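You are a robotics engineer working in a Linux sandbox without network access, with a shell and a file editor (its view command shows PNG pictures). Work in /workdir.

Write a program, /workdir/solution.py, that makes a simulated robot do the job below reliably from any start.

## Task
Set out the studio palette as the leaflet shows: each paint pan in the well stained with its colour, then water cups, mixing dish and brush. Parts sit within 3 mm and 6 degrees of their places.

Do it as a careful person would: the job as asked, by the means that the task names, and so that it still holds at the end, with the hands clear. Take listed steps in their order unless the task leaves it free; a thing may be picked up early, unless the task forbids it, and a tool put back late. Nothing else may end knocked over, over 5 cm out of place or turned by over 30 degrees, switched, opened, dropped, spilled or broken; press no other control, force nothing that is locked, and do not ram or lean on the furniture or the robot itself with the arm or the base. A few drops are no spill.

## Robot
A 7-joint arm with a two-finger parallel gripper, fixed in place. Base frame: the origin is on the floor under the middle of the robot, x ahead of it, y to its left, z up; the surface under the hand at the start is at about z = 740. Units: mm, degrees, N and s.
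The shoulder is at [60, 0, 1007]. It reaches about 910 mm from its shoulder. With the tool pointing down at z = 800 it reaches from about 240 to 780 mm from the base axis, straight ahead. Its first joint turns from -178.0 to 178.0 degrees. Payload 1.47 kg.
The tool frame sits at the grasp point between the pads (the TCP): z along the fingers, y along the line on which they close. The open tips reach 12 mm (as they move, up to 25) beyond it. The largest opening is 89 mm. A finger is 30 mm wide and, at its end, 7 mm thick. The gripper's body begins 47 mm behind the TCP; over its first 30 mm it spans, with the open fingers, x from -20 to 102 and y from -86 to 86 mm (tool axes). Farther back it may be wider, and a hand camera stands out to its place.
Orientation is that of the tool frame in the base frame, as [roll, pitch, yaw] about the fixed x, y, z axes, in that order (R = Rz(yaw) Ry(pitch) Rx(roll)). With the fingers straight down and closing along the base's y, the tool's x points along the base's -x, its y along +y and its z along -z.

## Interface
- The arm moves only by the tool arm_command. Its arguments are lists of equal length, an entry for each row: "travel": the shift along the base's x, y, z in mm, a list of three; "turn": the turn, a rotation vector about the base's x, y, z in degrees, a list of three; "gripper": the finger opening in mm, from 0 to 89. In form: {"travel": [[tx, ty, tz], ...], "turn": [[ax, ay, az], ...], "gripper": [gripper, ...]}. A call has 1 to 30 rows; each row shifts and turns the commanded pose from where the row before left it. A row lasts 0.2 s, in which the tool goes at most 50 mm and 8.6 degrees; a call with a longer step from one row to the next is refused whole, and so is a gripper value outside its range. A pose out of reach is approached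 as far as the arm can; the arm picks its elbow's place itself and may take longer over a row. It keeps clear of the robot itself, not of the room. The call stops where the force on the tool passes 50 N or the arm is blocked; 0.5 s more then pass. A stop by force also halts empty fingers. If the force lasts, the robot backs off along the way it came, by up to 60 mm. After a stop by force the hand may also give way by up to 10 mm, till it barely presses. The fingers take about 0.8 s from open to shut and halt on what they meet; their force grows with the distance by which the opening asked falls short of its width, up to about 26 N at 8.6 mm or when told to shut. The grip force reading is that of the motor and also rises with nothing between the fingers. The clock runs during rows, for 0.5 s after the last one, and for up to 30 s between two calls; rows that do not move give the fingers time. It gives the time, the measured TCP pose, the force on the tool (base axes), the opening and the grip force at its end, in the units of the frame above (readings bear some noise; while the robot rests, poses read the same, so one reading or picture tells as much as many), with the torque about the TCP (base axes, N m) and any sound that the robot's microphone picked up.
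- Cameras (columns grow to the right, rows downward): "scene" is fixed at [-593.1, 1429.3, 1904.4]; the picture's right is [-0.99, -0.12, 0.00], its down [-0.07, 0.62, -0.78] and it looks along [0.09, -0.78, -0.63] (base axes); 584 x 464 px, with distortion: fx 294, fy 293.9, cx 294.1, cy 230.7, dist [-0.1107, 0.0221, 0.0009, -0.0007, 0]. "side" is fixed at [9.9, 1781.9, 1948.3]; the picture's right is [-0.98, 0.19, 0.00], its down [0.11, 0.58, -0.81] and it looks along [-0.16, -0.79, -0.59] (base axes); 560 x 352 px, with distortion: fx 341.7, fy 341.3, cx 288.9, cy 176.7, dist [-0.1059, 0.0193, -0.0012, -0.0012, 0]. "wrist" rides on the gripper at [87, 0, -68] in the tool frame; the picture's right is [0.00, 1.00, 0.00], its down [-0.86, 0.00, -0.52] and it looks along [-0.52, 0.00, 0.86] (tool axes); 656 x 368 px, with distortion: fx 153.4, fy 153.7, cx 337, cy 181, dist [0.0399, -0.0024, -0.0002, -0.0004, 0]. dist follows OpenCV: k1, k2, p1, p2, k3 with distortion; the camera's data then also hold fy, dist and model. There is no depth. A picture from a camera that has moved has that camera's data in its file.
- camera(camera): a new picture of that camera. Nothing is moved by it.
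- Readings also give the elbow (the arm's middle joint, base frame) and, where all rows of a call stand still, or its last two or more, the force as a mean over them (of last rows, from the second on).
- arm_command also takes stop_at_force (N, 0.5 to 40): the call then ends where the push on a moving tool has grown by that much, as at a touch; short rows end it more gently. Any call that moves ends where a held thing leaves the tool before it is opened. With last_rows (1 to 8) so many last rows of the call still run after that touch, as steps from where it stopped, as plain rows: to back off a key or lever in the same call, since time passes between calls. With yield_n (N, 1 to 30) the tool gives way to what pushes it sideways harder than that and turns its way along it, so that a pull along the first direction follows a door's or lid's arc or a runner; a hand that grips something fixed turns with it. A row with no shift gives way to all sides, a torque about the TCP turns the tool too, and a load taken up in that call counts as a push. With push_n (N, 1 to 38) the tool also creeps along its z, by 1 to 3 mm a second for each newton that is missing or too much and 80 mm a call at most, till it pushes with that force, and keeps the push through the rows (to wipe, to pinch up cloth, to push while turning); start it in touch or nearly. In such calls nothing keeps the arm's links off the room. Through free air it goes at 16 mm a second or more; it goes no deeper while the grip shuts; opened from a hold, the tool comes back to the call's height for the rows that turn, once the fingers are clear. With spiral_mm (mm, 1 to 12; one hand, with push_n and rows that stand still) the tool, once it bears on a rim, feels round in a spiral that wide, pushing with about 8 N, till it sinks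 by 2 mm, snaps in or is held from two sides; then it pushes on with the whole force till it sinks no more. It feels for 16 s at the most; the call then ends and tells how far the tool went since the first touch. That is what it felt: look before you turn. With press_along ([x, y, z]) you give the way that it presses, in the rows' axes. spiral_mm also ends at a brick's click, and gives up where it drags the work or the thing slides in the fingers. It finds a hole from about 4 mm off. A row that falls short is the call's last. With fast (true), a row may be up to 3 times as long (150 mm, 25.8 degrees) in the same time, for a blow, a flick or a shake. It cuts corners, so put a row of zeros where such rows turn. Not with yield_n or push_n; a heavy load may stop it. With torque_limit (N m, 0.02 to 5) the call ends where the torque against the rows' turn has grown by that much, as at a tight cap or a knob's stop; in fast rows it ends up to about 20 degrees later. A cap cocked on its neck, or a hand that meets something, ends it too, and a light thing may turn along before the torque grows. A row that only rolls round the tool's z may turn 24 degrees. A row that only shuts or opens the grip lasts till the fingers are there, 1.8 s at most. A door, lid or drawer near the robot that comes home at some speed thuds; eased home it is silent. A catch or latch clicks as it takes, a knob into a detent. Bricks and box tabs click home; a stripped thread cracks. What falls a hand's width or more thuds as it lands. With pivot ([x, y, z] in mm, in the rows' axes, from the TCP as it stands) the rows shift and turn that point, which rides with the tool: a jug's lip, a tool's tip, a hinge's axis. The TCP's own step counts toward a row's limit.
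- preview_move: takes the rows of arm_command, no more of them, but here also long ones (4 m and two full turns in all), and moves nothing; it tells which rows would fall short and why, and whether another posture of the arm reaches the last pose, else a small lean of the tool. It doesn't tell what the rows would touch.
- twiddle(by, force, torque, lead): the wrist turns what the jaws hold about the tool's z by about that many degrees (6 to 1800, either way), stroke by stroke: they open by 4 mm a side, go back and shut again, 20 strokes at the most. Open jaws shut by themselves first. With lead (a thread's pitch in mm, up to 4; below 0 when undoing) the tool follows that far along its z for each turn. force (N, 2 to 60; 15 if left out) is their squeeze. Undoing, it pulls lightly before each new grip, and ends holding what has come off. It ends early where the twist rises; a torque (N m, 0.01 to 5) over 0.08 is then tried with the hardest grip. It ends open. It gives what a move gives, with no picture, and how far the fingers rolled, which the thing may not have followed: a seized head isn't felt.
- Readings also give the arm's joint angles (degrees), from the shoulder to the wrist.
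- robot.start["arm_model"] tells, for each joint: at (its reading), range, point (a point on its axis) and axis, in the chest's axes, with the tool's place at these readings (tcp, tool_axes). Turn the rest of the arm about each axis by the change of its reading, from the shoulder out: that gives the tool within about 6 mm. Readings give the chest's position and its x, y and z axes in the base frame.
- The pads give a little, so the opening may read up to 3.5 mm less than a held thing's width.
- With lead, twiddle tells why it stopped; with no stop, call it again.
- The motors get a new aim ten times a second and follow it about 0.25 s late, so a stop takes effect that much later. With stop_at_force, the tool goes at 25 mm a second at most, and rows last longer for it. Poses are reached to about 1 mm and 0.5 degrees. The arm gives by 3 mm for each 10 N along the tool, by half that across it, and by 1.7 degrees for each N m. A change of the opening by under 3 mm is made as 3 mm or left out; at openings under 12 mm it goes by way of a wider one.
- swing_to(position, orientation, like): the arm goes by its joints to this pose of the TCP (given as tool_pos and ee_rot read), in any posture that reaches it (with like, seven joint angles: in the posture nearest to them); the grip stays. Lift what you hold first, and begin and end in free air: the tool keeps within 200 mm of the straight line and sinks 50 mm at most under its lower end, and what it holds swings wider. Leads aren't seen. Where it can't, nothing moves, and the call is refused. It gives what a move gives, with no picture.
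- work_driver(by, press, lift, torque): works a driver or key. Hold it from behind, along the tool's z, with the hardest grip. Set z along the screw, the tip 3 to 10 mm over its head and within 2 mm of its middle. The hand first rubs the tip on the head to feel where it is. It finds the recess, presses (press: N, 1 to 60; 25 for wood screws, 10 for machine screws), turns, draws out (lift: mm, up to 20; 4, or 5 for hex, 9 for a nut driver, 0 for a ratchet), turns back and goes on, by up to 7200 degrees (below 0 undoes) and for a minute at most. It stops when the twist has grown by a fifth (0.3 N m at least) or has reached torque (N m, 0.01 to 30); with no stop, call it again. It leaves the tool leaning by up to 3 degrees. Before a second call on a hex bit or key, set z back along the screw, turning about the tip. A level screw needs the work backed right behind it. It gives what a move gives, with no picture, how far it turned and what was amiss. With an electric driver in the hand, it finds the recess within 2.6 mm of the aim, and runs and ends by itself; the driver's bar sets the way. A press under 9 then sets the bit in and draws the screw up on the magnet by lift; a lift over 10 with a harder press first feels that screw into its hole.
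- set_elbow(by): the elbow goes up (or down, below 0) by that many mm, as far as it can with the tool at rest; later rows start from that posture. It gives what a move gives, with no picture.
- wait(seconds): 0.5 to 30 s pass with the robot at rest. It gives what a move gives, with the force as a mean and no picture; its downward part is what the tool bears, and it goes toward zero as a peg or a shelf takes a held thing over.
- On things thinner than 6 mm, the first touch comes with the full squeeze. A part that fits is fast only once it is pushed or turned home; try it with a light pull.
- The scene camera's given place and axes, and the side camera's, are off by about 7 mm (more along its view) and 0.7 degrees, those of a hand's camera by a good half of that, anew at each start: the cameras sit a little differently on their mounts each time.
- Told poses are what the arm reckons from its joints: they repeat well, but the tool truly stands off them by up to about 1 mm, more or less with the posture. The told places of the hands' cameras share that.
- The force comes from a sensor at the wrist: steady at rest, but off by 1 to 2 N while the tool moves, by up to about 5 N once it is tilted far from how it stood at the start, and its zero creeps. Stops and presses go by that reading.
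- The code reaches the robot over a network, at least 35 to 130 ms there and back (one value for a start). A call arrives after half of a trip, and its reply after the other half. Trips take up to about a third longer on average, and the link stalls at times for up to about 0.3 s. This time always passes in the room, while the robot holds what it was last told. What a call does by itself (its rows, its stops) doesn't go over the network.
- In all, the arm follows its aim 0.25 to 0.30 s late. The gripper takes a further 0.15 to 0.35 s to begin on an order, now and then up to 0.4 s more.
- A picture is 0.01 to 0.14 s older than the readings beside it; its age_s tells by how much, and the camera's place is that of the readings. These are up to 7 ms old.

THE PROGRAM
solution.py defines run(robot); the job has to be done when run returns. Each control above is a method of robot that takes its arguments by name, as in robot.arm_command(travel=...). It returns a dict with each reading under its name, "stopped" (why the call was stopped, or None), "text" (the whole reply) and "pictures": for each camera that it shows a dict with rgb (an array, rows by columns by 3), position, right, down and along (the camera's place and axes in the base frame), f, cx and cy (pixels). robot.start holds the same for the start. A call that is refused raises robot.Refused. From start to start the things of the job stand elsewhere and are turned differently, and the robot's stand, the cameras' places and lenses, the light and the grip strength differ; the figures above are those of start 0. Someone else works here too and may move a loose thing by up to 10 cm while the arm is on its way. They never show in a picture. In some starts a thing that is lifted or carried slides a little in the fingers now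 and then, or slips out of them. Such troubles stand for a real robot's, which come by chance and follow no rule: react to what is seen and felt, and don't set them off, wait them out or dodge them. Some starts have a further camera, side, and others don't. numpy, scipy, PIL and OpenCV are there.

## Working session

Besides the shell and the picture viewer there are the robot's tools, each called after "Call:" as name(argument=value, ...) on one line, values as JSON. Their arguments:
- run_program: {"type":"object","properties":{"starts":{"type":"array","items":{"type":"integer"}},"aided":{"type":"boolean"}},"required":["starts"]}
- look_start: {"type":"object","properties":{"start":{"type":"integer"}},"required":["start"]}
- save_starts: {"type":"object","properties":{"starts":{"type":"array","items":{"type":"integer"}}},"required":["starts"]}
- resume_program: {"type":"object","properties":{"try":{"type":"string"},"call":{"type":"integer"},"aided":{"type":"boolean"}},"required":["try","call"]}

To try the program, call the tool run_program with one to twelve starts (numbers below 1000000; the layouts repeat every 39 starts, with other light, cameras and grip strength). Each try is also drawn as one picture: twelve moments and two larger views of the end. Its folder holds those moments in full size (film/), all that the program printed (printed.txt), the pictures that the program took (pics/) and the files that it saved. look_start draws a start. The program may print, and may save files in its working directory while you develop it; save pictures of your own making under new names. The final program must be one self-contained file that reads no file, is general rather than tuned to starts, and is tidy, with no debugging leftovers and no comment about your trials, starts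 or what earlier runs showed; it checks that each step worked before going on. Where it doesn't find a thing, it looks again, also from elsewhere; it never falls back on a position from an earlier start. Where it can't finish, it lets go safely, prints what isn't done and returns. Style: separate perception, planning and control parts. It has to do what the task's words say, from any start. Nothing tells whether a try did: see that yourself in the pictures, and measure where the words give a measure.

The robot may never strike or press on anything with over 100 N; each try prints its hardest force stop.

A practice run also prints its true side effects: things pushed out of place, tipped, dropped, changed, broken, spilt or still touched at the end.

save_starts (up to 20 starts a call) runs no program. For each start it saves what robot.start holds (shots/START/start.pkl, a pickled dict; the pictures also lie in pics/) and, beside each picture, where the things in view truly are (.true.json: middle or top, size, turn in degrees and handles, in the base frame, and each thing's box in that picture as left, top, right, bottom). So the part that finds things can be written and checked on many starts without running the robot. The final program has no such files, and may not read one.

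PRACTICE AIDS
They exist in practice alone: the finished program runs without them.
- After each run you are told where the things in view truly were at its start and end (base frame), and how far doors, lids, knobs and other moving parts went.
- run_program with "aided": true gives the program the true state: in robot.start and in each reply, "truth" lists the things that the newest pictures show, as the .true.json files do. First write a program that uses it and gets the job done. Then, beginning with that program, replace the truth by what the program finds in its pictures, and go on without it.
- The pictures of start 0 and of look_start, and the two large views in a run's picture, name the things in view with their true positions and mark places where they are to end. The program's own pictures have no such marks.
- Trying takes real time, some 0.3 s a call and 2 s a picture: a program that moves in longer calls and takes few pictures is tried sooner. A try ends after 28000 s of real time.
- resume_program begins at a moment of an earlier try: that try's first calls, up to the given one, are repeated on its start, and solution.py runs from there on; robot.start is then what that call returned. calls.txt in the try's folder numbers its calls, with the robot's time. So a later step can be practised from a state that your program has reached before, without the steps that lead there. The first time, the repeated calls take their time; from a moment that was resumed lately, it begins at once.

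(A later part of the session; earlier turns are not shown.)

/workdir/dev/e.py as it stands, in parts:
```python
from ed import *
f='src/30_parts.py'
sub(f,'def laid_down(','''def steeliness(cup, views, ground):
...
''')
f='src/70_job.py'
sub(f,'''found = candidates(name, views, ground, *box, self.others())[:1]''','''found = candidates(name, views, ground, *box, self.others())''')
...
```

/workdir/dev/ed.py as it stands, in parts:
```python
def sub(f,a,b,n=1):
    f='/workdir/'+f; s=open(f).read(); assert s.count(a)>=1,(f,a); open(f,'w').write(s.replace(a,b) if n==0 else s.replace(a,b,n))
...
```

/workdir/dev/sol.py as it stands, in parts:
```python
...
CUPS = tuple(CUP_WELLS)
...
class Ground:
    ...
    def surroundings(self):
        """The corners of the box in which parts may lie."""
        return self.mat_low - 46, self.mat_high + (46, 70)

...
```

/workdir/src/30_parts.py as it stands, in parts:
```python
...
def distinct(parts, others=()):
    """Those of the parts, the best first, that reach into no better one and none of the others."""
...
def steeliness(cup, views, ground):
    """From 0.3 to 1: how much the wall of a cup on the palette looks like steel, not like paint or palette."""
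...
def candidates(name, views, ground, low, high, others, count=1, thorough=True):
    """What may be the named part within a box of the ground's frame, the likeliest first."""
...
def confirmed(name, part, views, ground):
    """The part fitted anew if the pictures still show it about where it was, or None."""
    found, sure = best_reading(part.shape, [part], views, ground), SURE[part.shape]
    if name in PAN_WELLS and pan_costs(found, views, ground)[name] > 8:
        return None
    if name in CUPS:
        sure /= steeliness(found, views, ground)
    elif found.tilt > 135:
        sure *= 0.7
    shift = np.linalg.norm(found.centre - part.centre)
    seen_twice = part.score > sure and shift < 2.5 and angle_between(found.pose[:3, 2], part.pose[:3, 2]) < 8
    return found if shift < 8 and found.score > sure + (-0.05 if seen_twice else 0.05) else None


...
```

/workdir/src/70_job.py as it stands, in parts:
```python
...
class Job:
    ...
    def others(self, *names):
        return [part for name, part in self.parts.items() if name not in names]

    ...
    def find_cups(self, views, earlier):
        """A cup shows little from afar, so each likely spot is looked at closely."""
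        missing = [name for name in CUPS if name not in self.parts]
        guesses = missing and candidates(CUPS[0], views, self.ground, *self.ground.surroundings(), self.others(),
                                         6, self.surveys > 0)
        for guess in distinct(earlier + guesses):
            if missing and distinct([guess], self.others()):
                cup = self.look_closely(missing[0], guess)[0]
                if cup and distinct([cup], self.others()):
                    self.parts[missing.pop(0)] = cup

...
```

```bash
cd /workdir && cat src/00_head.py src/50_grips.py src/60_arm.py src/65_hand.py
```

```text
"""Sets out the studio palette: paint pans, water cups, mixing dish and brush.

The file has five parts: geometry and the shapes of things, perception (the
wrist camera), planning (postures, grips, places), control (the arm) and the
job itself.  Lengths are in mm and angles in degrees; a pose is a 4 x 4 matrix.
"""
import collections
import contextlib
import copy
import functools
import itertools

import cv2
import numpy as np
from scipy.optimize import linear_sum_assignment
from scipy.spatial.transform import Rotation

# =============================================================================
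# Geometry
# =============================================================================

X, Y, Z = np.eye(3)


def unit(v):
    v = np.asarray(v, float)
    return v / (np.linalg.norm(v, axis=-1, keepdims=True) + 1e-12)


def turn(vector):
    """Rotation matrix of a rotation vector in degrees."""
    return cv2.Rodrigues(np.radians(np.asarray(vector, float)))[0]


def turn_vector(matrix):
    return Rotation.from_matrix(matrix).as_rotvec(degrees=True)


def angle_between(a, b):
    return float(np.degrees(np.arccos(np.clip(unit(a) @ unit(b), -1, 1))))


def bearing(v):
    return float(np.degrees(np.arctan2(v[1], v[0])))


def wrap(angle, period=360.0):
    return (angle + period / 2) % period - period / 2


def pose(position=(0, 0, 0), rotation=None):
    t = np.eye(4)
    t[:3, 3] = position
    if rotation is not None:
        t[:3, :3] = rotation
    return t


def inverse(t):
    return pose(-t[:3, 3] @ t[:3, :3], t[:3, :3].T)


def carry(t, points):
    """Points of a pose's own frame, given in the frame that the pose is told in."""
    return np.asarray(points, float) @ t[:3, :3].T + t[:3, 3]


def shifted(t, by):
    return pose(t[:3, 3] + by, t[:3, :3])


def nudged(t, step):
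    """A pose shifted by step[:3] and turned by step[3:], in its own axes."""
    return t @ pose(step[:3], turn(step[3:6]))


def difference(a, b):
    """The step that nudges pose a to pose b."""
    d = inverse(a) @ b
    return np.r_[d[:3, 3], turn_vector(d[:3, :3])]


def hand_axes(heading, lean=0.0):
    """Tool axes pointing down, camera toward the heading, fingers leaning that way."""
    return turn(Z * heading) @ turn(-Y * lean) @ np.diag([1.0, -1.0, -1.0])


def corners(low, high):
    return np.array(list(itertools.product(*zip(low, high))), float)


# =============================================================================
# Planning: room, grips and places
# =============================================================================

# How much wider than a part the fingers open round it: as a rule, and where room is short.
SLACK, SNUG = 9.0, 5.0


class Room:
    """What the hand has to keep clear of: the ground and the parts that lie about."""

    def __init__(self, ground, parts=(), blocks=(), headroom=0.0):
        self.ground = ground
        self.cruise = max([ground.palette[2, 3] + 38 + headroom,
                           *(piece[:, 2].max() + 10 for part in parts for piece in part.pieces())])
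        self.hub = ground.palette[:3, 3] + Z * 100
        self.heights = np.maximum(ground.floor, ground.tall)
        for points in [*blocks, *(piece for part in parts for piece in part.pieces())]:
            block = ground.paint(np.full_like(self.heights, TABLE_LEVEL), points, ground.local(points)[:, 2].max())
            np.maximum(self.heights, block, self.heights)
        self.snug, self.tight, self.wide = (
            cv2.dilate(self.heights, cv2.getStructuringElement(cv2.MORPH_ELLIPSE, (n, n))) for n in (3, 5, 13))

    def clearance(self, tool, opening, heights):
        points = carry(tool, hand_points(round(opening)))
        return float((points[:, 2] - self.ground.height(points, heights)).min())

    def is_open(self, tool, opening):
        return self.clearance(tool, opening, self.wide) > 6

    def risk(self, tool, width, way, slack=SLACK):
        """How close the hand comes to things when it leaves a grip along a way; inf if it touches."""
        heights, least = (self.tight, 1.2) if slack == SLACK else (self.snug, 0.7)
        for where, opening in ((tool, width + slack), (tool, width), (shifted(tool, way * 12), width + slack)):
            if self.clearance(where, opening, heights) < least:
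                return np.inf
        return float(np.clip((1.2 - self.clearance(tool, width + slack, self.wide)) / 3, 0, 1.5))

    def pulled_in(self, tool):
        """A pose brought forward from the tall things, so that the hand can turn freely."""
        excess = max(0.0, self.ground.local(tool[:3, 3])[1] - 20)
        return shifted(tool, -excess * self.ground.frame[:3, 1])

    def free_spots(self, radius):
        """Points of the mat with nothing within a radius, and how much room each has."""
        free = cv2.distanceTransform((self.heights == MAT_LEVEL).astype(np.uint8), cv2.DIST_L2, 5)
        spots = level_grid(self.ground.frame, self.ground.mat_low, self.ground.mat_high, MAT_LEVEL, 15)
        spots = spots.reshape(-1, 3)
        space = self.ground.height(spots, free) - self.ground.frame[2, 3]
        enough = space >= min(radius, space.max())
        return spots[enough], space[enough]


# For each kind: middles of grips along its z, and how far past them the fingertips may reach, with costs.
GRIPS = {"pan": ((0.0,), ((3.0, 0.0), (-1.0, 0.3), (-5.0, 0.7))),
         "cup": ((0.0,), ((6.0, 0.0), (-2.0, 0.1), (2.5, 0.8))),
         "dish": ((8.0,), ((3.5, 0.0), (1.0, 0.4), (-1.5, 0.8))),
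         "brush": ((0.0, -22.0, 22.0, -44.0), ((6.0, 0.0), (3.5, 0.4), (1.5, 1.5)))}
# The tilt from which each kind of part, let go, surely falls on its foot.
RIGHTING = {"pan": 31.0, "cup": 21.0, "dish": 1.0, "brush": 1.0}

Plan = collections.namedtuple("Plan", "cost grip width slack release home")


def levelled(part):
    """A part's pose; a round one is turned about its axis till its y is level."""
    if not part.shape.is_round or part.tilt < 2:
        return part.pose
    return part.pose @ pose(rotation=turn(Z * bearing(-part.pose[2, :3])))


def pad_area(shape, grip, width):
    """About how much of a pad (in square mm) bears on a box."""
    pad = level_grid(pose(rotation=turn(X * 90)), (-10.5, 0), (11, 15), 0, 1.0) + Z * (tip_reach(width) - 14.5)
    return (np.abs(carry(grip, pad)) < shape.half).all(-1).sum()


def grips(part, cramped=False):
    """Ways to hold a part: cost, the tool's pose in the part's frame and the width held.

    Where it is cramped, a pan may also be held off its middle or by its very top.
    """
    shape, kind = part.shape, part.shape.kind
    if shape.is_round:
        closings = [(way, 2 * shape.half[0]) for way in ring(1, 0, 24)[0]]
    else:
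        widths = list(zip((X, Y, Z), PAN_SIZE)) if kind == "pan" else [(X, TAB_SIZE[0])]
        closings = [(side * way, width) for way, width in widths for side in (-1, 1)]
    middles, depths = GRIPS[kind]
    offsets = (0.0,)
    if cramped and kind == "pan":
        offsets, depths = (0.0, -7.0, 7.0, -14.0, 14.0), (*depths, (-2.7, 0.8), (-9.0, 1.2))
    for (closing, width), pitch in itertools.product(closings, range(-180, 180, 15)):
        along = turn(closing * pitch) @ (X if closing[2] else -Z)
        axes = np.array([np.cross(closing, along), closing, along]).T
        lean = angle_between(part.pose[:3, :3] @ along, -Z)
        if lean > 62 or abs(part.pose[2, :3] @ closing) > 0.7:
            continue
        for middle, (depth, cost), offset in itertools.product(middles, depths, offsets):
            grip = pose(Z * middle + along * (depth - tip_reach(width)) + axes[:, 0] * offset, axes)
            if kind == "pan":
                holds = pad_area(shape, grip, width) > (70 if cramped else 140)
            elif kind == "dish":
                holds = lowest_point(grip, width) > shape.rings[0, 0, 2] + 0.7
            else:
                holds = depth > 0 or abs(along[2]) > 0.7
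            if holds:
                yield cost + (lean / 25) ** 2 + width / 60 + abs(middle - middles[0] + offset) / 12, grip, width


class Planner:
    """Chooses how to grip a part and where to take it."""

    def __init__(self, kinematics, room):
        self.kinematics, self.room = kinematics, room

    def _awkwardness(self, tool):
        return (abs(self.kinematics.spin(tool)) / 150) ** 4

    def _in_reach(self, tool):
        return all(self.kinematics.posture(t) is not None for t in (tool, backed(tool, 35), shifted(tool, Z * 50)))

    def homings(self, name, grip, width):
        """The hand's poses that put a part in its place, with their costs."""
        palette = self.room.ground.palette
        for angle in range(0, 360, 15 if SHAPES[name].is_round else 180):
            home = HOMES[name] @ pose(rotation=turn(Z * angle))
            tool = palette @ home @ grip
            lean = angle_between(tool[:3, 2], -Z)
            if lean < 31:
                outward = unit(home[:3, 3] * (1, 1, 0)) @ (home @ grip)[:3, 0]
                yield ((lean / 20) ** 2 + self._awkwardness(tool) + 0.3 * outward
                       + self.room.risk(tool, width, Z)), tool, home

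    def _set_down_spots(self, part):
        spots, space = self.room.free_spots(part.shape.radius + 22)
        reach = np.linalg.norm((spots - self.kinematics.shoulder)[:, :2], axis=1)
        cost = (np.abs(reach - 480) / 80) ** 2 - np.minimum(space, 70) / 15 \
            + np.linalg.norm(spots - part.centre, axis=1) / 250
        chosen = []
        for spot in spots[np.argsort(cost)]:
            if len(chosen) < 3 and all(np.linalg.norm(spot - other) > 60 for other in chosen):
                chosen.append(spot)
        return chosen

    def set_downs(self, part, grip, width, spots=None):
        """The hand's poses that leave a part on the mat the right way up, or nearer to it."""
        shape, held = part.shape, inverse(grip)
        leans = []
        for lean in range(-20, 61, 5):
            tilt = angle_between(hand_axes(0, lean) @ held[:3, 2], Z)
            off = abs(tilt - 90) if shape is BRUSH else tilt
            if off <= RIGHTING[shape.kind] + 0.1:
                leans.append((off / 20 + (lean / 45) ** 2, lean))
            elif part.tilt > 135 and 80 < tilt < 106:
                leans.append((3 + abs(tilt - 90) / 20 + (lean / 45) ** 2 + width / -20, lean))
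        for rank, spot in enumerate(spots or self._set_down_spots(part)):
            for (cost, lean), aside in itertools.product(sorted(leans)[:3], (0, -40, 40, -80, 80)):
                rotation = hand_axes(self.kinematics.azimuth(spot) + aside, lean) @ held[:3, :3]
                yield self._on_the_mat(shape, spot, rotation, grip, width, cost + rank / 3 + abs(aside) / 100)

    def shifts(self, part, grip, width, spots=None):
        """The hand's poses that leave a part as it lies, but where there is room and an easy reach."""
        for rank, spot in enumerate(spots or self._set_down_spots(part)):
            for aside in (0, -40, 40):
                angle = self.kinematics.azimuth(spot) - self.kinematics.azimuth(part.centre) + aside
                rotation = turn(Z * angle) @ part.pose[:3, :3]
                yield self._on_the_mat(part.shape, spot, rotation, grip, width, rank / 3 + abs(aside) / 100)

    def _on_the_mat(self, shape, spot, rotation, grip, width, cost):
        tool = pose(spot - Z * (shape.skin @ rotation[2]).min(), rotation) @ grip
        return cost + self.room.risk(tool, width, -tool[:3, 2]), tool, None

    def _picks(self, part, slack):
        """The grips that there is room for, the best first."""
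        picks = []
        for cost, grip, width in grips(part, slack < SLACK):
            tool = part.pose @ grip
            risk = self.room.risk(tool, width, -tool[:3, 2], slack)
            if risk < np.inf:
                picks.append((cost + risk + self._awkwardness(tool), grip, width))
        return sorted(picks, key=lambda pick: pick[0])

    def _best_plans(self, part, picks, slack, ends):
        """The few best plans that join a grip to one of its ends."""
        plans, tried = [], 0
        for cost, grip, width in picks:
            options = sorted((end for end in ends(grip, width) if end[0] < np.inf), key=lambda end: end[0])
            if options and self._in_reach(part.pose @ grip):
                reached = (end for end in options if self._in_reach(end[1]))
                plans += [Plan(cost + more, grip, width, slack, tool, home)
                          for more, tool, home in itertools.islice(reached, 1)]
                tried += 1
            if tried >= 12:
                break
        return sorted(plans, key=lambda plan: plan.cost)[:4]

    def plans(self, name, part, aside=False):
        """Ways to take a part home, the best first, and then ways to set it down for a new grip."""
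        spots = self._set_down_spots(part)
        for slack in (SLACK, SNUG):
            picks = self._picks(part, slack)
            for ends in (lambda grip, width: self.homings(name, grip, width),
                         lambda grip, width: self.set_downs(part, grip, width, spots),
                         lambda grip, width: self.shifts(part, grip, width, spots))[aside:]:
                yield from self._best_plans(part, picks, slack, ends)
# =============================================================================
# Control
# =============================================================================


# How far the arm may come to rest from where it is told to be.
STICKING = np.array([0.6, 0.6, 0.6, 0.35, 0.35, 0.35])


class Trouble(Exception):
    """A step did not work out; the job may try it again another way."""


class Lost(Trouble):
    """A part is nowhere to be seen."""


class Arm:
    """Moves the tool and keeps track of where it is told to be and where it is."""

    def __init__(self, robot):
        self.robot = robot
        self.kinematics = Kinematics(robot.start)
        self.mount = Mount(robot.start["pictures"]["wrist"], reading_pose(robot.start))
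        self.grip = OPEN
        self.load = np.zeros((1, 3))
        self._note(robot.start)
        self.aim = self.tool

    def _note(self, reading):
        self.tool = reading_pose(reading)
        self.opening = float(reading["width"])
        self.joints = np.array(reading["joint angles"], float)
        self.force = np.array(reading["contact_force"], float)

    def _rows(self, poses):
        steps = list(zip([self.aim] + poses, poses))
        return {"travel": [(b[:3, 3] - a[:3, 3]).tolist() for a, b in steps],
                "turn": [turn_vector(b[:3, :3] @ a[:3, :3].T).tolist() for a, b in steps],
                "gripper": [float(self.grip)] * len(poses)}

    def follow(self, poses, **options):
        """Runs through the poses; tells whether the last one was reached."""
        for first in range(0, len(poses), 30):
            rows = poses[first:first + 30]
            reading = self.robot.arm_command(**self._rows(rows), **options)
            self._note(reading)
            self.aim = nearest_on([self.aim] + rows, self.tool) if reading["stopped"] else rows[-1]
            off = difference(self.aim, self.tool)
            if not options:
                self.aim = nudged(self.aim, off - np.clip(off, -STICKING, STICKING))
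            if reading["stopped"] or np.abs(off).max() > 5:
                return False
        return True

    def can_follow(self, poses):
        stride = len(poses) // 29 + 1
        poses = poses[::-1][::stride][::-1]
        try:
            return "would fall short" not in self.robot.preview_move(**self._rows(poses))["text"]
        except self.robot.Refused:
            return False

    def move(self, target, step=44.0, **options):
        return self.follow(between(self.aim, target, step), **options)

        self.grip = float(np.clip(opening, 0, OPEN))
        self.follow([self.aim])

    def swing(self, target):
        """Goes by the joints into the elbow-up posture of a pose."""
        joints = self.kinematics.posture(target)
        if joints is None:
            return False
        angles = Rotation.from_matrix(target[:3, :3]).as_euler("xyz", degrees=True)
        try:
            reading = self.robot.swing_to(position=target[:3, 3].tolist(),
                                          orientation=angles.tolist(), like=joints.tolist())
        except self.robot.Refused:
            return False
        self._note(reading)
        there = np.linalg.norm(self.tool[:3, 3] - target[:3, 3]) < 3
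        self.aim = target if there else self.tool
        return bool(there)

    def feel(self, target, step, force, slow=15.0):
        """Creeps to a pose, the last stretch in small steps; tells whether it got there without a touch."""
        back = self.aim[:3, 3] - target[:3, 3]
        if np.linalg.norm(back) < slow + 5:
            return self.move(target, step, stop_at_force=force)
        near = shifted(target, unit(back) * slow)
        return self.follow(between(self.aim, near, 5) + between(near, target, step), stop_at_force=force)

    def raised(self, tool, floor):
        """A pose lifted till the hand and what it holds are above a floor."""
        lowest = min(lowest_point(tool, self.grip), carry(tool, self.load)[:, 2].min())
        return shifted(tool, Z * max(0.0, floor - lowest))

    def _routes(self, target, room):
        """Ways up, across and down to a target: straight, or turning well away from tall things."""
        first, last = self.raised(self.aim, room.cruise), self.raised(target, room.cruise)
        for start, end in ((first, last), (room.pulled_in(first), room.pulled_in(last))):
            across = [self.raised(t, room.cruise) for t in self.kinematics.glide(start, end, self.joints)]
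            if all(room.is_open(t, self.grip) for t in across[:-1]) or start is not first:
                poses = [self.aim]
                for waypoint in [first, start, *across, last, target]:
                    if np.abs(difference(poses[-1], waypoint)).max() > 0.05:
                        poses += between(poses[-1], waypoint, 48.0)
                yield poses[1:] or [target]

    def _glide(self, target, room, then):
        for poses in self._routes(target, room):
            if self.can_follow(poses + list(then)):
                if not self.follow(poses):
                    raise Trouble("the arm was stopped on its way")
                return True
        return False

    def travel(self, target, room, then=()):
        """Goes to a target from which the further poses are in reach; tells whether it could.

        Where the straight way would cramp the arm, it first changes posture over the palette.
        """
        freedom = self.kinematics.freedom
        if freedom(self.joints) > 1 and self._glide(target, room, then) and freedom(self.joints) > 0.35:
            return True
        for share in (0.5, 0.8, 0.0):
            spot = room.hub + (target[:3, 3] - room.hub) * (share, share, 0)
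            twist = self.kinematics.azimuth(spot) - self.kinematics.azimuth(target[:3, 3])
            over = room.pulled_in(self.raised(pose(spot, turn(Z * twist) @ target[:3, :3]), room.cruise + 55))
            if self.kinematics.posture(over) is None:
                continue
            self.move(self.raised(self.aim, room.cruise))
            self.move(room.pulled_in(self.raised(self.aim, room.cruise + 55)))
            if self.swing(over) and self._glide(target, room, then):
                return True
        return self._glide(target, room, then)

    def look(self):
        picture = self.robot.camera(camera="wrist")["pictures"]["wrist"]
        return View(picture, self.tool, self.opening, self.mount)


class Hand:
    """Takes, carries and lets go of parts, checking each step."""

    def __init__(self, arm):
        self.arm = arm
        self.shape = self.held = None
        self.width = OPEN

    def part(self):
        """The part in the fingers."""
        return Part(self.shape, self.arm.tool @ self.held)

    def is_holding(self):
        return self.held is not None and abs(self.arm.opening - self.width + 1.5) < 4

    def check_hold(self):
        if not self.is_holding():
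            raise Trouble("the part is not in the fingers")

    def take(self, part, grip, width):
        """From just behind a grip, goes round the part, shuts the fingers and lifts it."""
        arm, tool = self.arm, part.pose @ grip
        arm.move(backed(tool, HOVER - 6))
        if not arm.feel(tool, 2.5, 4, 10):
            arm.move(backed(tool, HOVER))
            raise Trouble("the fingers met something")
        seen = inverse(arm.tool) @ part.pose
        arm.set_grip(max(0.0, width - 12))
        self.shape, self.width = part.shape, width
        self.held = pose(seen[:3, 3] * (1, 0, 1) + Y * inverse(grip)[1, 3], inverse(grip)[:3, :3])
        arm.load = carry(self.held, part.shape.skin)
        self.check_hold()
        arm.move(shifted(arm.aim, Z * 20), 10)
        self.check_hold()

    def look(self):
        """A picture, by which the part's pose in the fingers is brought up to date."""
        view, where = self.arm.look(), self.part().pose
        near = view.above(carry(where, Z * self.shape.half[2])) if self.shape.kind == "pan" else view
        firm = fit_part(self.shape, where, [near], HELD_FAST, (2, 1.5), view.tool)
        slid = fit_part(self.shape, where, [near], SLID, (8, 6, 4, 3, 2, 1.5), view.tool)
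        best = slid if slid.score > 1.2 * firm.score + 0.05 else firm
        if best.score > 0.2:
            self.held = inverse(view.tool) @ best.pose
        return view

    def lower(self, seated):
        """Lowers the part to a pose of the hand; gives how far above that it came to bear.

        A part that stops with its bevel in the well's mouth is pushed on gently.
        """
        for step, force in ((1.5, 4), (0.8, 9)):
            self.arm.feel(shifted(seated, -Z * 0.8), step, force)
            short = self.arm.tool[2, 3] - seated[2, 3]
            if not 2.5 < short < WELL_DEPTH - 0.5:
                break
        return short

    def jiggle(self, seated):
        """Feels round for the well's mouth; gives how far the part then is above its seat."""
        self.arm.follow([self.arm.aim], push_n=8, spiral_mm=3.5, press_along=[0.0, 0.0, -1.0])
        self.arm.aim = self.arm.tool
        return self.arm.tool[2, 3] - seated[2, 3]

    def let_go(self, way):
        """Opens the fingers a little and draws back; gives the part as it was left."""
        arm, part = self.arm, self.part()
        arm.set_grip(self.width + SLACK)
        self.held, arm.load = None, np.zeros((1, 3))
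        arm.move(shifted(arm.aim, way * 12), 6)
        arm.move(shifted(arm.aim, way * (HOVER - 12)))
        return part


HOVER = 34.0
HELD_FAST, SLID = (0.5, 0, 0.2, 0, 0.3, 0), (1.5, 0.3, 4, 0.5, 3, 0.5)
```

```bash
cd /workdir && cat dev/data.py dev/log.py dev/trace.py dev/drop.py dev/lg.sh; cat dev/t9.py; ls runs | tail -30; df -h /workdir | tail -1
```

```text
from sol import *
import sol, pickle, glob, time
np.set_printoptions(suppress=True,linewidth=200)
def shots(run,mount=None):
    if mount is None:
        d=pickle.load(open(run+'/shots.pkl','rb')); mount=Mount(d,reading_pose(d)); c=cal(run); mount.error=c['err']; mount.place=c.get('place',mount.place)
    out=[]
    with open(run+'/shots.pkl','rb') as f:
        while True:
            try: d=pickle.load(f)
            except EOFError: break
            d['rgb']=cv2.imdecode(d['rgb'],1)
            v=View(d,reading_pose(d),d['width'],mount); v.tag=d['tag']; v.truth=d['truth']; v.call=d['call']; out.append(v)
    return out
def cal(run): return pickle.load(open(run+'/cal.pkl','rb'))
def crop(v,pt,r=36,s=4):
    u=v.project(np.array(pt,float)); M=np.array([[s,0,r*s-u[0]*s],[0,s,r*s-u[1]*s]])
    return np.ascontiguousarray(np.clip(cv2.warpAffine(v.rgb,M,(2*r*s,2*r*s),flags=cv2.INTER_CUBIC),0,255).astype(np.uint8)[:,:,::-1]),M
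def sheet(ims,cols,name='a'):
    ims=list(ims)
    while len(ims)%cols: ims.append(ims[0]*0)
    cv2.imwrite(f'/workdir/view/{name}.png',np.vstack([np.hstack(ims[i:i+cols]) for i in range(0,len(ims),cols)]))
def label(im,t,y=12): cv2.putText(im,t,(2,y),0,.42,(0,0,0),3); cv2.putText(im,t,(2,y),0,.42,(0,255,255),1); return im
def ray(v,u):
    K=np.array([[v.focal[0],0,v.middle[0]],[0,v.focal[1],v.middle[1]],[0,0,1]])
    x=cv2.undistortPointsIter(np.array([[u]],float),K,np.array(v.distortion,float),None,None,(3,50,1e-6))[0,0]
    return unit(v.camera[:3,:3]@np.r_[x,1])
def uncrop(M,p): return (np.array(p,float)-M[:,2])/M[0,0]
def onz(v,u,z): d=ray(v,u); return v.eye+d*(z-v.eye[2])/d[2]
def tri(obs):
    A=np.zeros((3,3));b=np.zeros(3)
    for v,u in obs: d=ray(v,u); Q=np.eye(3)-np.outer(d,d); A+=Q; b+=Q@v.eye
    return np.linalg.solve(A,b)

def draw(im,M,v,part,col=None):
    S=part.shape; w=S.weights_from(carry(inverse(part.pose),v.eye),part.pose[2,:3]); i=np.nonzero(w)[0]
    for k,u in zip(i,v.project(carry(part.pose,S.points[i]))):
        p=M@np.r_[u,1]; cv2.circle(im,(int(p[0]*4),int(p[1]*4)),4,col or [(0,0,255),(0,255,0),(255,255,0)][S.looks[k]],-1,8,2)
    return im
def sname(s): return 'white' if s is WHITE_PAN else s.kind
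def nms(parts):
    out=[]
    for p in parts:
        if not any(p.overlaps(o) for o in out): out.append(p)
    return out
def truth_pose(v,name):
    for t in v.truth or []:
        if t['name'].startswith(name): return t
class Run:
    def __init__(s,name):
        s.dir=name if '/' in name else '/workdir/runs/'+name; s.name=s.dir.split('/')[-1]; s.cal=cal(s.dir); s.raw=[]
        with open(s.dir+'/shots.pkl','rb') as f:
            while True:
                try: s.raw.append(pickle.load(f))
                except EOFError: break
        s.mount=Mount(s.raw[0],reading_pose(s.raw[0])); s.mount.error=s.cal['err']; s.mount.place=s.cal.get('place',s.mount.place); s.P=s.cal['P']; s.F=s.cal.get('frame',s.P); s._g=None
    def view(s,d):
        d=dict(d); d['rgb']=cv2.imdecode(d['rgb'],1); v=View(d,reading_pose(d),d['width'],s.mount); v.tag=d['tag']; v.truth=d['truth']; v.call=d['call']; return v
    def get(s,tag='',a=0,b=10**9,n=40): return [s.view(d) for d in [d for d in s.raw if d['tag'].startswith(tag) and a<=d['call']<=b][:n]]
    def first(s): return [s.view(d) for d in s.raw[:30] if d['tag'] in('find_palette:','survey:')][:23]
    @property
    def G(s):
        if s._g is None: s._g=Ground(s.F,s.first()); s._g.lay_palette(s.P)
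        return s._g
def runs(pat): return (Run(r) for r in sorted(glob.glob('/workdir/runs/'+pat)))
import re
def parse_part(name,txt,G):
    m=re.match(r'<(\w+) \[([^\]]*)\] tilt (\S+) yaw (\S+) s([\d.]+)>',txt); c=[float(x) for x in m[2].replace(',',' ').split()]; t=float(m[3]); y=float(m[4])
    R=G.frame[:3,:3]@turn(Z*y)@(turn(Y*t) if t>45 else np.eye(3)) if t<45 or t>135 else G.frame[:3,:3]@turn(Z*y)@turn(Y*t)
    return Part(SHAPES[name],pose(carry(G.frame,c),R),float(m[5]))
def scene(R,call):
    """ground with placed parts and the known parts at a call"""
    G=R.G; placed=set(); parts={}; n=0; cur=None; pal=R.F
    for l in open(R.dir+'/log.txt'):
        m=re.match(r'  #(\d+)',l)
        if m: n=int(m[1])
        if n>call: break
        if l.startswith('< survey') or '< survey' in l[:14]: parts={}
        m=re.match(r'=   ([a-z ]+) (<.*>)',l)
        if m: parts[m[1]]=parse_part(m[1],m[2],G)
        m=re.match(r'> set_out \[([a-z ]+)\]',l)
        if m: cur=m[1]; placed.discard(cur)
        if l.startswith('<< bring_home True'): placed.add(cur)
        m=re.match(r'<+ lay_palette None \[([^\]]*)\]',l)
        if m: pal=nudged(R.F,np.array([float(x) for x in m[1].split()]))
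    G.lay_palette(pal,placed); parts.update({k:at_home(k,pal) for k in placed})
    return G,parts,placed
def fmt(p,G): return None if p is None else '<%s %s tilt %.0f yaw %.0f s%.2f>'%('white' if p.shape is WHITE_PAN else p.shape.kind,G.local(p.centre).round(1),p.tilt,bearing(p.pose[:3,0])-bearing(G.frame[:3,0]),p.score)


BUDGET = [1100, 3300]


class _Logged:
    def __init__(s, robot):
        import time
        s._r = robot; s.start = robot.start; s.Refused = robot.Refused; s.last = robot.start
        s.n = 0; s.shots = []; s.truth = robot.start.get('truth'); s.f = open('log.txt', 'w'); s.t0 = time.time(); s.tag = ''

    def note(s, *a):
        print(*a, file=s.f, flush=True)

    def __getattr__(s, name):
        import time, pickle
        def call(**k):
            s.n += 1
            if s.n > BUDGET[0] or time.time() - s.t0 > BUDGET[1]: raise RuntimeError('dev budget')
            opts = {a: b for a, b in k.items() if a not in ('travel', 'turn', 'gripper', 'position', 'orientation', 'like')}
            try:
                r = getattr(s._r, name)(**k)
            except s.Refused as e:
                s.note('  #%d' % s.n, name, 'REFUSED', e); raise
            if r.get('truth'): s.truth = r['truth']
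            if name == 'camera':
                d = dict(r['pictures'][k['camera']]); d.update(tool_pos=s.last['tool_pos'], ee_rot=s.last['ee_rot'], width=s.last['width'], truth=r.get('truth'), tag=s.tag, call=s.n)
                d['rgb'] = cv2.imencode('.png', d['rgb'])[1]
                with open('shots.pkl', 'ab') as f: pickle.dump(d, f)
                s.note('  #%d shot %d %s' % (s.n, len(s.shots), s.tag)); s.shots.append(1)
            elif name == 'preview_move':
                if 'short' in r['text']: s.note('  #%d' % s.n, r['text'][:200])
            else:
                s.last = r
                extra = [l for l in r['text'].split('\n') if l.split(':')[0] not in ('time', 'tool_pos', 'ee_rot', 'contact_force', 'wrist_torque', 'width', 'gripper_force', 'joint angles', 'elbow', 'chest position', 'chest axes') and not l.startswith('joints allow')]
                s.note('  #%d %.0fs' % (s.n, time.time() - s.t0), name[:5], len(k.get('travel', [])), opts or '', r['tool_pos'], r['ee_rot'], 'F', r['contact_force'], 'w', r['width'], r['gripper_force'], 'q', [round(a) for a in r['joint angles']], ' '.join(extra)[:260])
            return r
        return call


_run = run


def _fmt(x, job):
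    if isinstance(x, Part):
        G = job.ground
        return '<%s %s tilt %.0f yaw %.0f s%.2f>' % (x.shape.kind, np.round(G.local(x.centre), 1).tolist(), x.tilt, bearing(x.pose[:3, 0]) - bearing(G.palette[:3, 0]), x.score)
    if isinstance(x, Plan):
        return '<plan %.1f w%.0f+%.0f tz%s %s>' % (x.cost, x.width, x.slack, np.round(x.grip[:3, 2], 2).tolist(), 'home' if x.home is not None else 'stage lean %.0f' % angle_between(x.release[:3, 2], -Z))
    if isinstance(x, View): return 'V'
    if isinstance(x, np.ndarray): return str(np.round(x[:3, 3] if x.shape == (4, 4) else x, 1).tolist())
    if isinstance(x, (list, tuple)): return '[' + ' '.join(_fmt(a, job) for a in x) + ']'
    if isinstance(x, float): return '%.2f' % x
    return str(x)


def run(robot):
    import time, pickle, traceback
    R = _Logged(robot); S = {}; G = globals(); depth = [0]; t0 = time.time(); events = []
    init = Job.__init__
    def __init__(s, r): init(s, r); S['job'] = s
    Job.__init__ = __init__
    def dump():
        j = S['job']
        if j.ground: pickle.dump(dict(P=j.ground.palette, err=j.arm.mount.error, place=j.arm.mount.place, frame=j.ground.frame, truth=R.truth, parts={n: p.pose for n, p in j.parts.items()}), open('cal.pkl', 'wb'))
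    def wrap_(owner, name, after=None, quiet=False):
        f = getattr(owner, name) if owner else G[name]
        def g(*a, **k):
            j = S['job']; args = a[1:] if owner else a
            if not quiet: R.note('>' * (depth[0] + 1), name, _fmt(args, j), '#%d %.0fs' % (R.n, time.time() - t0)); old = R.tag; R.tag = name.replace('look_closely','seek') + ':' + (args[0] if args and isinstance(args[0], str) else old.split(':')[-1])
            depth[0] += 1
            try: r = f(*a, **k)
            except Trouble as e:
                R.note('!' * depth[0], name, 'TROUBLE', e)
                if not getattr(e, 'told', 0): e.told = 1; events.append('%s %s #%d' % (R.tag, e, R.n))
                raise
            finally:
                depth[0] -= 1
                if not quiet: R.tag = old
            R.note('<' * (depth[0] + 1), name, _fmt(r, j), after(j, args, r) if after else '')
            return r
        setattr(owner, name, g) if owner else G.__setitem__(name, g)
    def ev(text): events.append('%s #%d' % (text, R.n)); return ''
    def stock(j, a, r):
        dump(); m = [n for n in HOMES if n not in j.parts]
        if m or S.get('surveyed'): ev('survey missing %s' % m)
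        S['surveyed'] = 1
        return '\n' + '\n'.join('=   %s %s' % (n, _fmt(p, j)) for n, p in j.parts.items())
    wrap_(Job, 'find_palette', lambda j, a, r: (dump(), np.round(j.ground.palette[:3, 3], 1), np.round(j.arm.mount.error, 2)))
    wrap_(Job, 'survey', stock)
    for n in ('find_palette_again', 'seek', 'look_closely', 'pick', 'put_home', 'free_the_hand', 'set_out', 'bring_home'): wrap_(Job, n)
    wrap_(Job, 'set_down', lambda j, a, r: ev('staged ' + a[0]))
    wrap_(Job, 'clear_the_way', lambda j, a, r: ev('cleared for ' + a[0]) if r else '', True)
    wrap_(Job, 'doubtful', lambda j, a, r: (dump(), ev('doubtful %s' % r) if r else ''))
    wrap_(Job, 'sits_right', lambda j, a, r: '%s %s %s' % (a[0], _fmt([S['prev'], S['fit']][len(a[1]) < 2:], j), off_home(a[0], S['fit'], j.ground.palette).round(1)), True)
    wrap_(Job, 'is_home', lambda j, a, r: '' if r or len(a[1]) > 1 else ev('unseated ' + a[0]), True)
    wrap_(Hand, 'take', lambda j, a, r: _fmt(j.hand.held, j))
    def dh(h): return '%s p%.1f' % ((h[:3, 3] - S['held'][:3, 3]).round(1), turn_vector(h[:3, :3] @ S['held'][:3, :3].T)[1])
    wrap_(Hand, 'look', lambda j, a, r: 'held %s | firm %.2f slid %.2f %s %s' % (dh(j.hand.held), S['prev'].score, S['fit'].score, dh(inverse(r.tool) @ S['fit'].pose), ev('slid %s %s' % (R.tag.split(':')[-1], dh(j.hand.held))) if np.abs(difference(S['held'], j.hand.held)).max() > 4 else ''), True)
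    wrap_(Job, 'lay_palette', lambda j, a, r: np.round(difference(j.ground.frame, a[0]), 1), True)
    wrap_(Hand, 'lower', lambda j, a, r: ev('short %.1f %s' % (r, R.tag.split(':')[-1])) if r > 2.5 else '', True)
    wrap_(Hand, 'jiggle', lambda j, a, r: ev('jiggled %.1f' % r), True)
    wrap_(None, 'palette_nearby', lambda j, a, r: np.round(difference(a[1], r[0]), 2), True)
    wrap_(None, 'confirmed', lambda j, a, r: 'best %s' % _fmt(S.get('best'), j), True)
    wrap_(None, 'candidates', None, True)
    fo = Arm.follow
    def follow(s, poses, **k):
        r = fo(s, poses, **k); d = difference(poses[-1], s.tool)
        if r and np.abs(d).max() > 1: R.note('    off', d.round(1))
        return r
    Arm.follow = follow
    fp, br, tk = G['fit_part'], G['best_reading'], Hand.take
    def fit(*a, **k): S['prev'] = S.get('fit'); S['fit'] = fp(*a, **k); return S['fit']
    def best(*a, **k): S['best'] = br(*a, **k); return S['best']
    def take(s, *a): tk(s, *a); S['held'] = s.held
    G['fit_part'], G['best_reading'], Hand.take = fit, best, take
    try: _run(R)
    except Exception: R.note(traceback.format_exc()); print(traceback.format_exc()[-200:])
    R.note('EVENTS', '; '.join(events))
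    print('%.0fs #%d' % (time.time() - t0, R.n), '; '.join(e for e in events if not e.startswith('staged'))[:400])


def _droppy():
    import random
    rnd = random.Random(); done = set(); ct = Job.carry_to; state = {}
    def carry_to(s, name, tool, height):
        if name not in done and (name in ('mixing dish', 'brush') or rnd.random() < (0.7 if 'cup' in name else 0.25)):
            state['on'] = (s, name); done.add(name)
        try: return ct(s, name, tool, height)
        finally: state.clear()
    Job.carry_to = carry_to
    fo = Arm.follow
    def follow(s, poses, **k):
        if state and len(poses) > 4:
            j, name = state.pop('on')
            on = [i for i, p in enumerate(poses[:-1]) if j.ground.is_on_palette(p[:3, 3], 10)] or list(range(1, len(poses) - 1))
            i = rnd.choice(on); g = s.grip
            if i > 1: fo(s, poses[:i - 1])
            s.grip = j.hand.width + 10; fo(s, poses[max(i - 1, 0):i + 2]); s.grip = g; fo(s, [s.aim])
            j.robot.note('FORCED DROP', name, np.round(j.ground.local(s.tool[:3, 3])))
            return False
        return fo(s, poses, **k)
    Arm.follow = follow


_droppy()
BUDGET[:] = [1300, 3600]
#!/bin/bash
# lg.sh run from to : compact log between two call numbers
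python3 - "$@" <<'P'
import sys,re
r,a,b=sys.argv[1],int(sys.argv[2]),int(sys.argv[3]); n=0
for l in open('/workdir/runs/'+r+'/log.txt'):
    m=re.match(r'  #(\d+)',l)
    if m: n=int(m[1])
    if a<=n<=b:
        l=re.sub(r' q \[[^\]]*\]','',l) if len(sys.argv)<5 else l
        l=re.sub(r' \d+s arm_c','',l); l=re.sub(r'stopped in row (\d+): the force on the tool changed.*',r'STOP\1',l); l=l.replace("{'stop_at_force': ",'sf').replace(', ',' ').replace('mean force','mF')
        print(l.rstrip()[:190])
P
from data import *
import sys
# regression: every close look that led to a pick must still confirm about the same pose
bad=0;n=0
for R in runs(sys.argv[1]):
    txt=open(R.dir+'/log.txt').read()
    for m in re.finditer(r'> seek \[([a-z ]+) (<.*?>) \d+\] #(\d+).*\n((?:  #.*\n|    off.*\n)*)<+ confirmed (<.*?>) ', txt):
        name=m[1]; a=int(m[3]); b=int(re.findall(r'#(\d+)',m[4])[-1]); G,parts,placed=scene(R,a)
        vs=R.get('seek',a,b,3); old=parse_part(name,m[5],G)
        if 3<old.tilt<87 or old.tilt>93 or name=='brush' or (name in CUPS and old.tilt>3): 
            S=SHAPES[name]; ts=[turn(Z*y)@turn(Y*old.tilt) for y in range(0,360,30)]; t=float(re.search(r'tilt (\S+)',m[5])[1])
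            c=search([S],vs,G,G.local(old.centre)[:2]-8,G.local(old.centre)[:2]+8); c=[f for f in c if abs(f.tilt-t)<10]
            if not c: continue
            old=c[0]
        elif old.tilt>80:
            old=max([fit_part(old.shape,pose(old.centre,r),vs) for r in [old.pose[:3,:3]]+[turn(Z*y)@turn(Y*90) for y in range(0,360,15)]],key=lambda p:p.score)
        new=confirmed(name,old,vs,G); n+=1
        if not new or np.linalg.norm(new.centre-old.centre)>1.5 or abs(new.tilt-old.tilt)>8:
            bad+=1; b=best_reading(old.shape,[old],vs,G); print(R.name,a,name,m[5],fmt(new,G),fmt(b,G),name in PAN_WELLS and '%.1f'%pan_costs(b,vs,G)[name])
print(bad,n)
007_start8
007_start9
008_start19
008_start8
009_start0
010_start0
010_start5
011_start0
011_start39
012_start0
013_start0
013_start1
013_start15
013_start4
014_start16
014_start2
014_start22
014_start3
014_start37
014_start6
014_start8
014_start9
015_start10
015_start11
015_start12
015_start13
015_start14
015_start16
015_start5
015_start7
/dev/vda        252G  5.2G   76G   7% /
```

```bash
cd /workdir/dev && cat t7.py; echo ------; cat t8.py; cat ed.py
```

```text
from data import *
import sys
CUPC=[('015_start7',774,(119,57,24)),('015_start7',1105,(119,57,24)),('015_start10',568,(110.6,1.8,26)),('015_start10',700,(117.1,27.6,26)),('015_start13',613,(109.3,12.8,26)),('015_start14',721,(200,125,6)),('015_start14',850,(168.2,127.5,6))]
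def cupcases():
  for run,call,tr in CUPC:
    R=Run(run); G,parts,placed=scene(R,call); txt=open(R.dir+'/log.txt').read()
    m=[m for m in re.finditer(r'> seek \[(\w+ cup) (<.*?>) .*#(\d+)',txt) if int(m[3])>=call][0]; name=m[1]; g=parse_part(name,m[2],G); a=int(m[3])
    vs=R.get('seek',a,a+45,14); s=G.local(g.centre)[:2]; oth=[p for n,p in parts.items() if n!=name]
    w=[v for v in vs if np.linalg.norm(v.eye-g.centre)>188]
    yield R,G,name,s,oth,w,carry(G.frame,tr)
if __name__=='__main__':
  ims=[]
  for R,G,name,s,oth,w,tr in cupcases():
    print(R.name,name,G.local(tr).round())
    for grp in (w[:3],w[3:6]):
        g2=[v.without(oth) for v in grp]
        if grp: t=time.time(); print('   ',grp[0].call,[fmt(f,G) for f in candidates(name,g2,G,s-128,s+128,oth)],'%.0fs'%(time.time()-t))
    ims+=[crop(v,tr,40,3)[0] for v in (w[:3]+w[:3])[:3]]
  sheet(ims,6)
------
from t7 import *
def steel_share(cup, views, ground):
    wall = np.vstack([ring(CUP_RADIUS, z, 24)[0] for z in (-11, -4, 4, 11)])
    points, out = carry(cup.pose, wall), unit(wall * (1, 1, 0)) @ cup.pose[:3, :3].T
    around = level_grid(pose(cup.centre * (1, 1, 0)), (-70, -70), (71, 71), ground.palette[2, 3], 7)
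    steel = []
    for view in best_views(views, cup.centre, 4, True):
        colours, seen = view.flattened(around)
        white = colours[seen & ground.is_on_palette(around, -3)].mean(-1)
        white = np.percentile(white, 65) if len(white) > 30 else np.inf
        colours, seen = view.flattened(points[None])
        colours = colours[seen & ((unit(view.eye - points) * out).sum(1) > 0.25)] / ground.cast
        steel += list((colours.mean(1) < 0.8 * white) & (np.ptp(colours, axis=1) < 12 + 0.25 * colours.max(1)))
    return np.mean(steel) if len(steel) > 10 else 0.7
for R,G,name,s,oth,w,tr in cupcases():
    print(R.name,name,G.local(tr).round())
    for grp in (w[:3],w[3:6]):
        fits=[f for f in search([CUP],grp,G,s-128,s+128) if f.score>0.18]
        sh=[steel_share(f,grp,G) for f in fits]; sc=[f.score*np.interp(x,(0.5,0.85),(0.3,1))*likelihood(f,grp,G) for f,x in zip(fits,sh)]
        o=np.argsort(sc)[::-1]; d=distinct([fits[i] for i in o],oth)[:4]
        print('   ',len(fits),['%s t%.0f s%.2f st%.2f =%.2f'%(G.local(f.centre).round(),f.tilt,f.score,sh[fits.index(f)],sc[fits.index(f)]) for f in d])
def sub(f,a,b,n=1):
    f='/workdir/'+f; s=open(f).read(); assert s.count(a)>=1,(f,a); open(f,'w').write(s.replace(a,b) if n==0 else s.replace(a,b,n))
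def between(f,a,b,new):
    f='/workdir/'+f; s=open(f).read(); i=s.index(a); j=s.index(b,i) if b else len(s); open(f,'w').write(s[:i]+new+s[j:])
```

```bash
cd /workdir/dev && python3 - <<'E'
from ed import *
sub('src/30_parts.py','''        sure /= steeliness(found, views, ground)
''','''        sure /= max(steeliness(found, views, ground), 0.8)
''')
sub('src/70_job.py','''        guesses = missing and candidates(CUPS[0], views, self.ground, *self.ground.surroundings(), self.others(),
                                         6, self.surveys > 0)
        for guess in distinct(earlier + guesses):
''','''        if not missing:
            return
        likely = candidates(CUPS[0], views, self.ground, *self.ground.surroundings(), self.others(), 6, self.surveys > 0)
        for guess in distinct(earlier + likely):
''')
E
cd /workdir && dev/build.sh log.py trace.py && python3 -c "import solution" && cat dev/build.sh
```

```text
#!/bin/bash
# build.sh [tail]: concatenates the parts
cd /workdir; cat src/[0-9]*.py > dev/sol.py
cp dev/sol.py solution.py
for t in "$@"; do cat dev/$t >> solution.py; done
```

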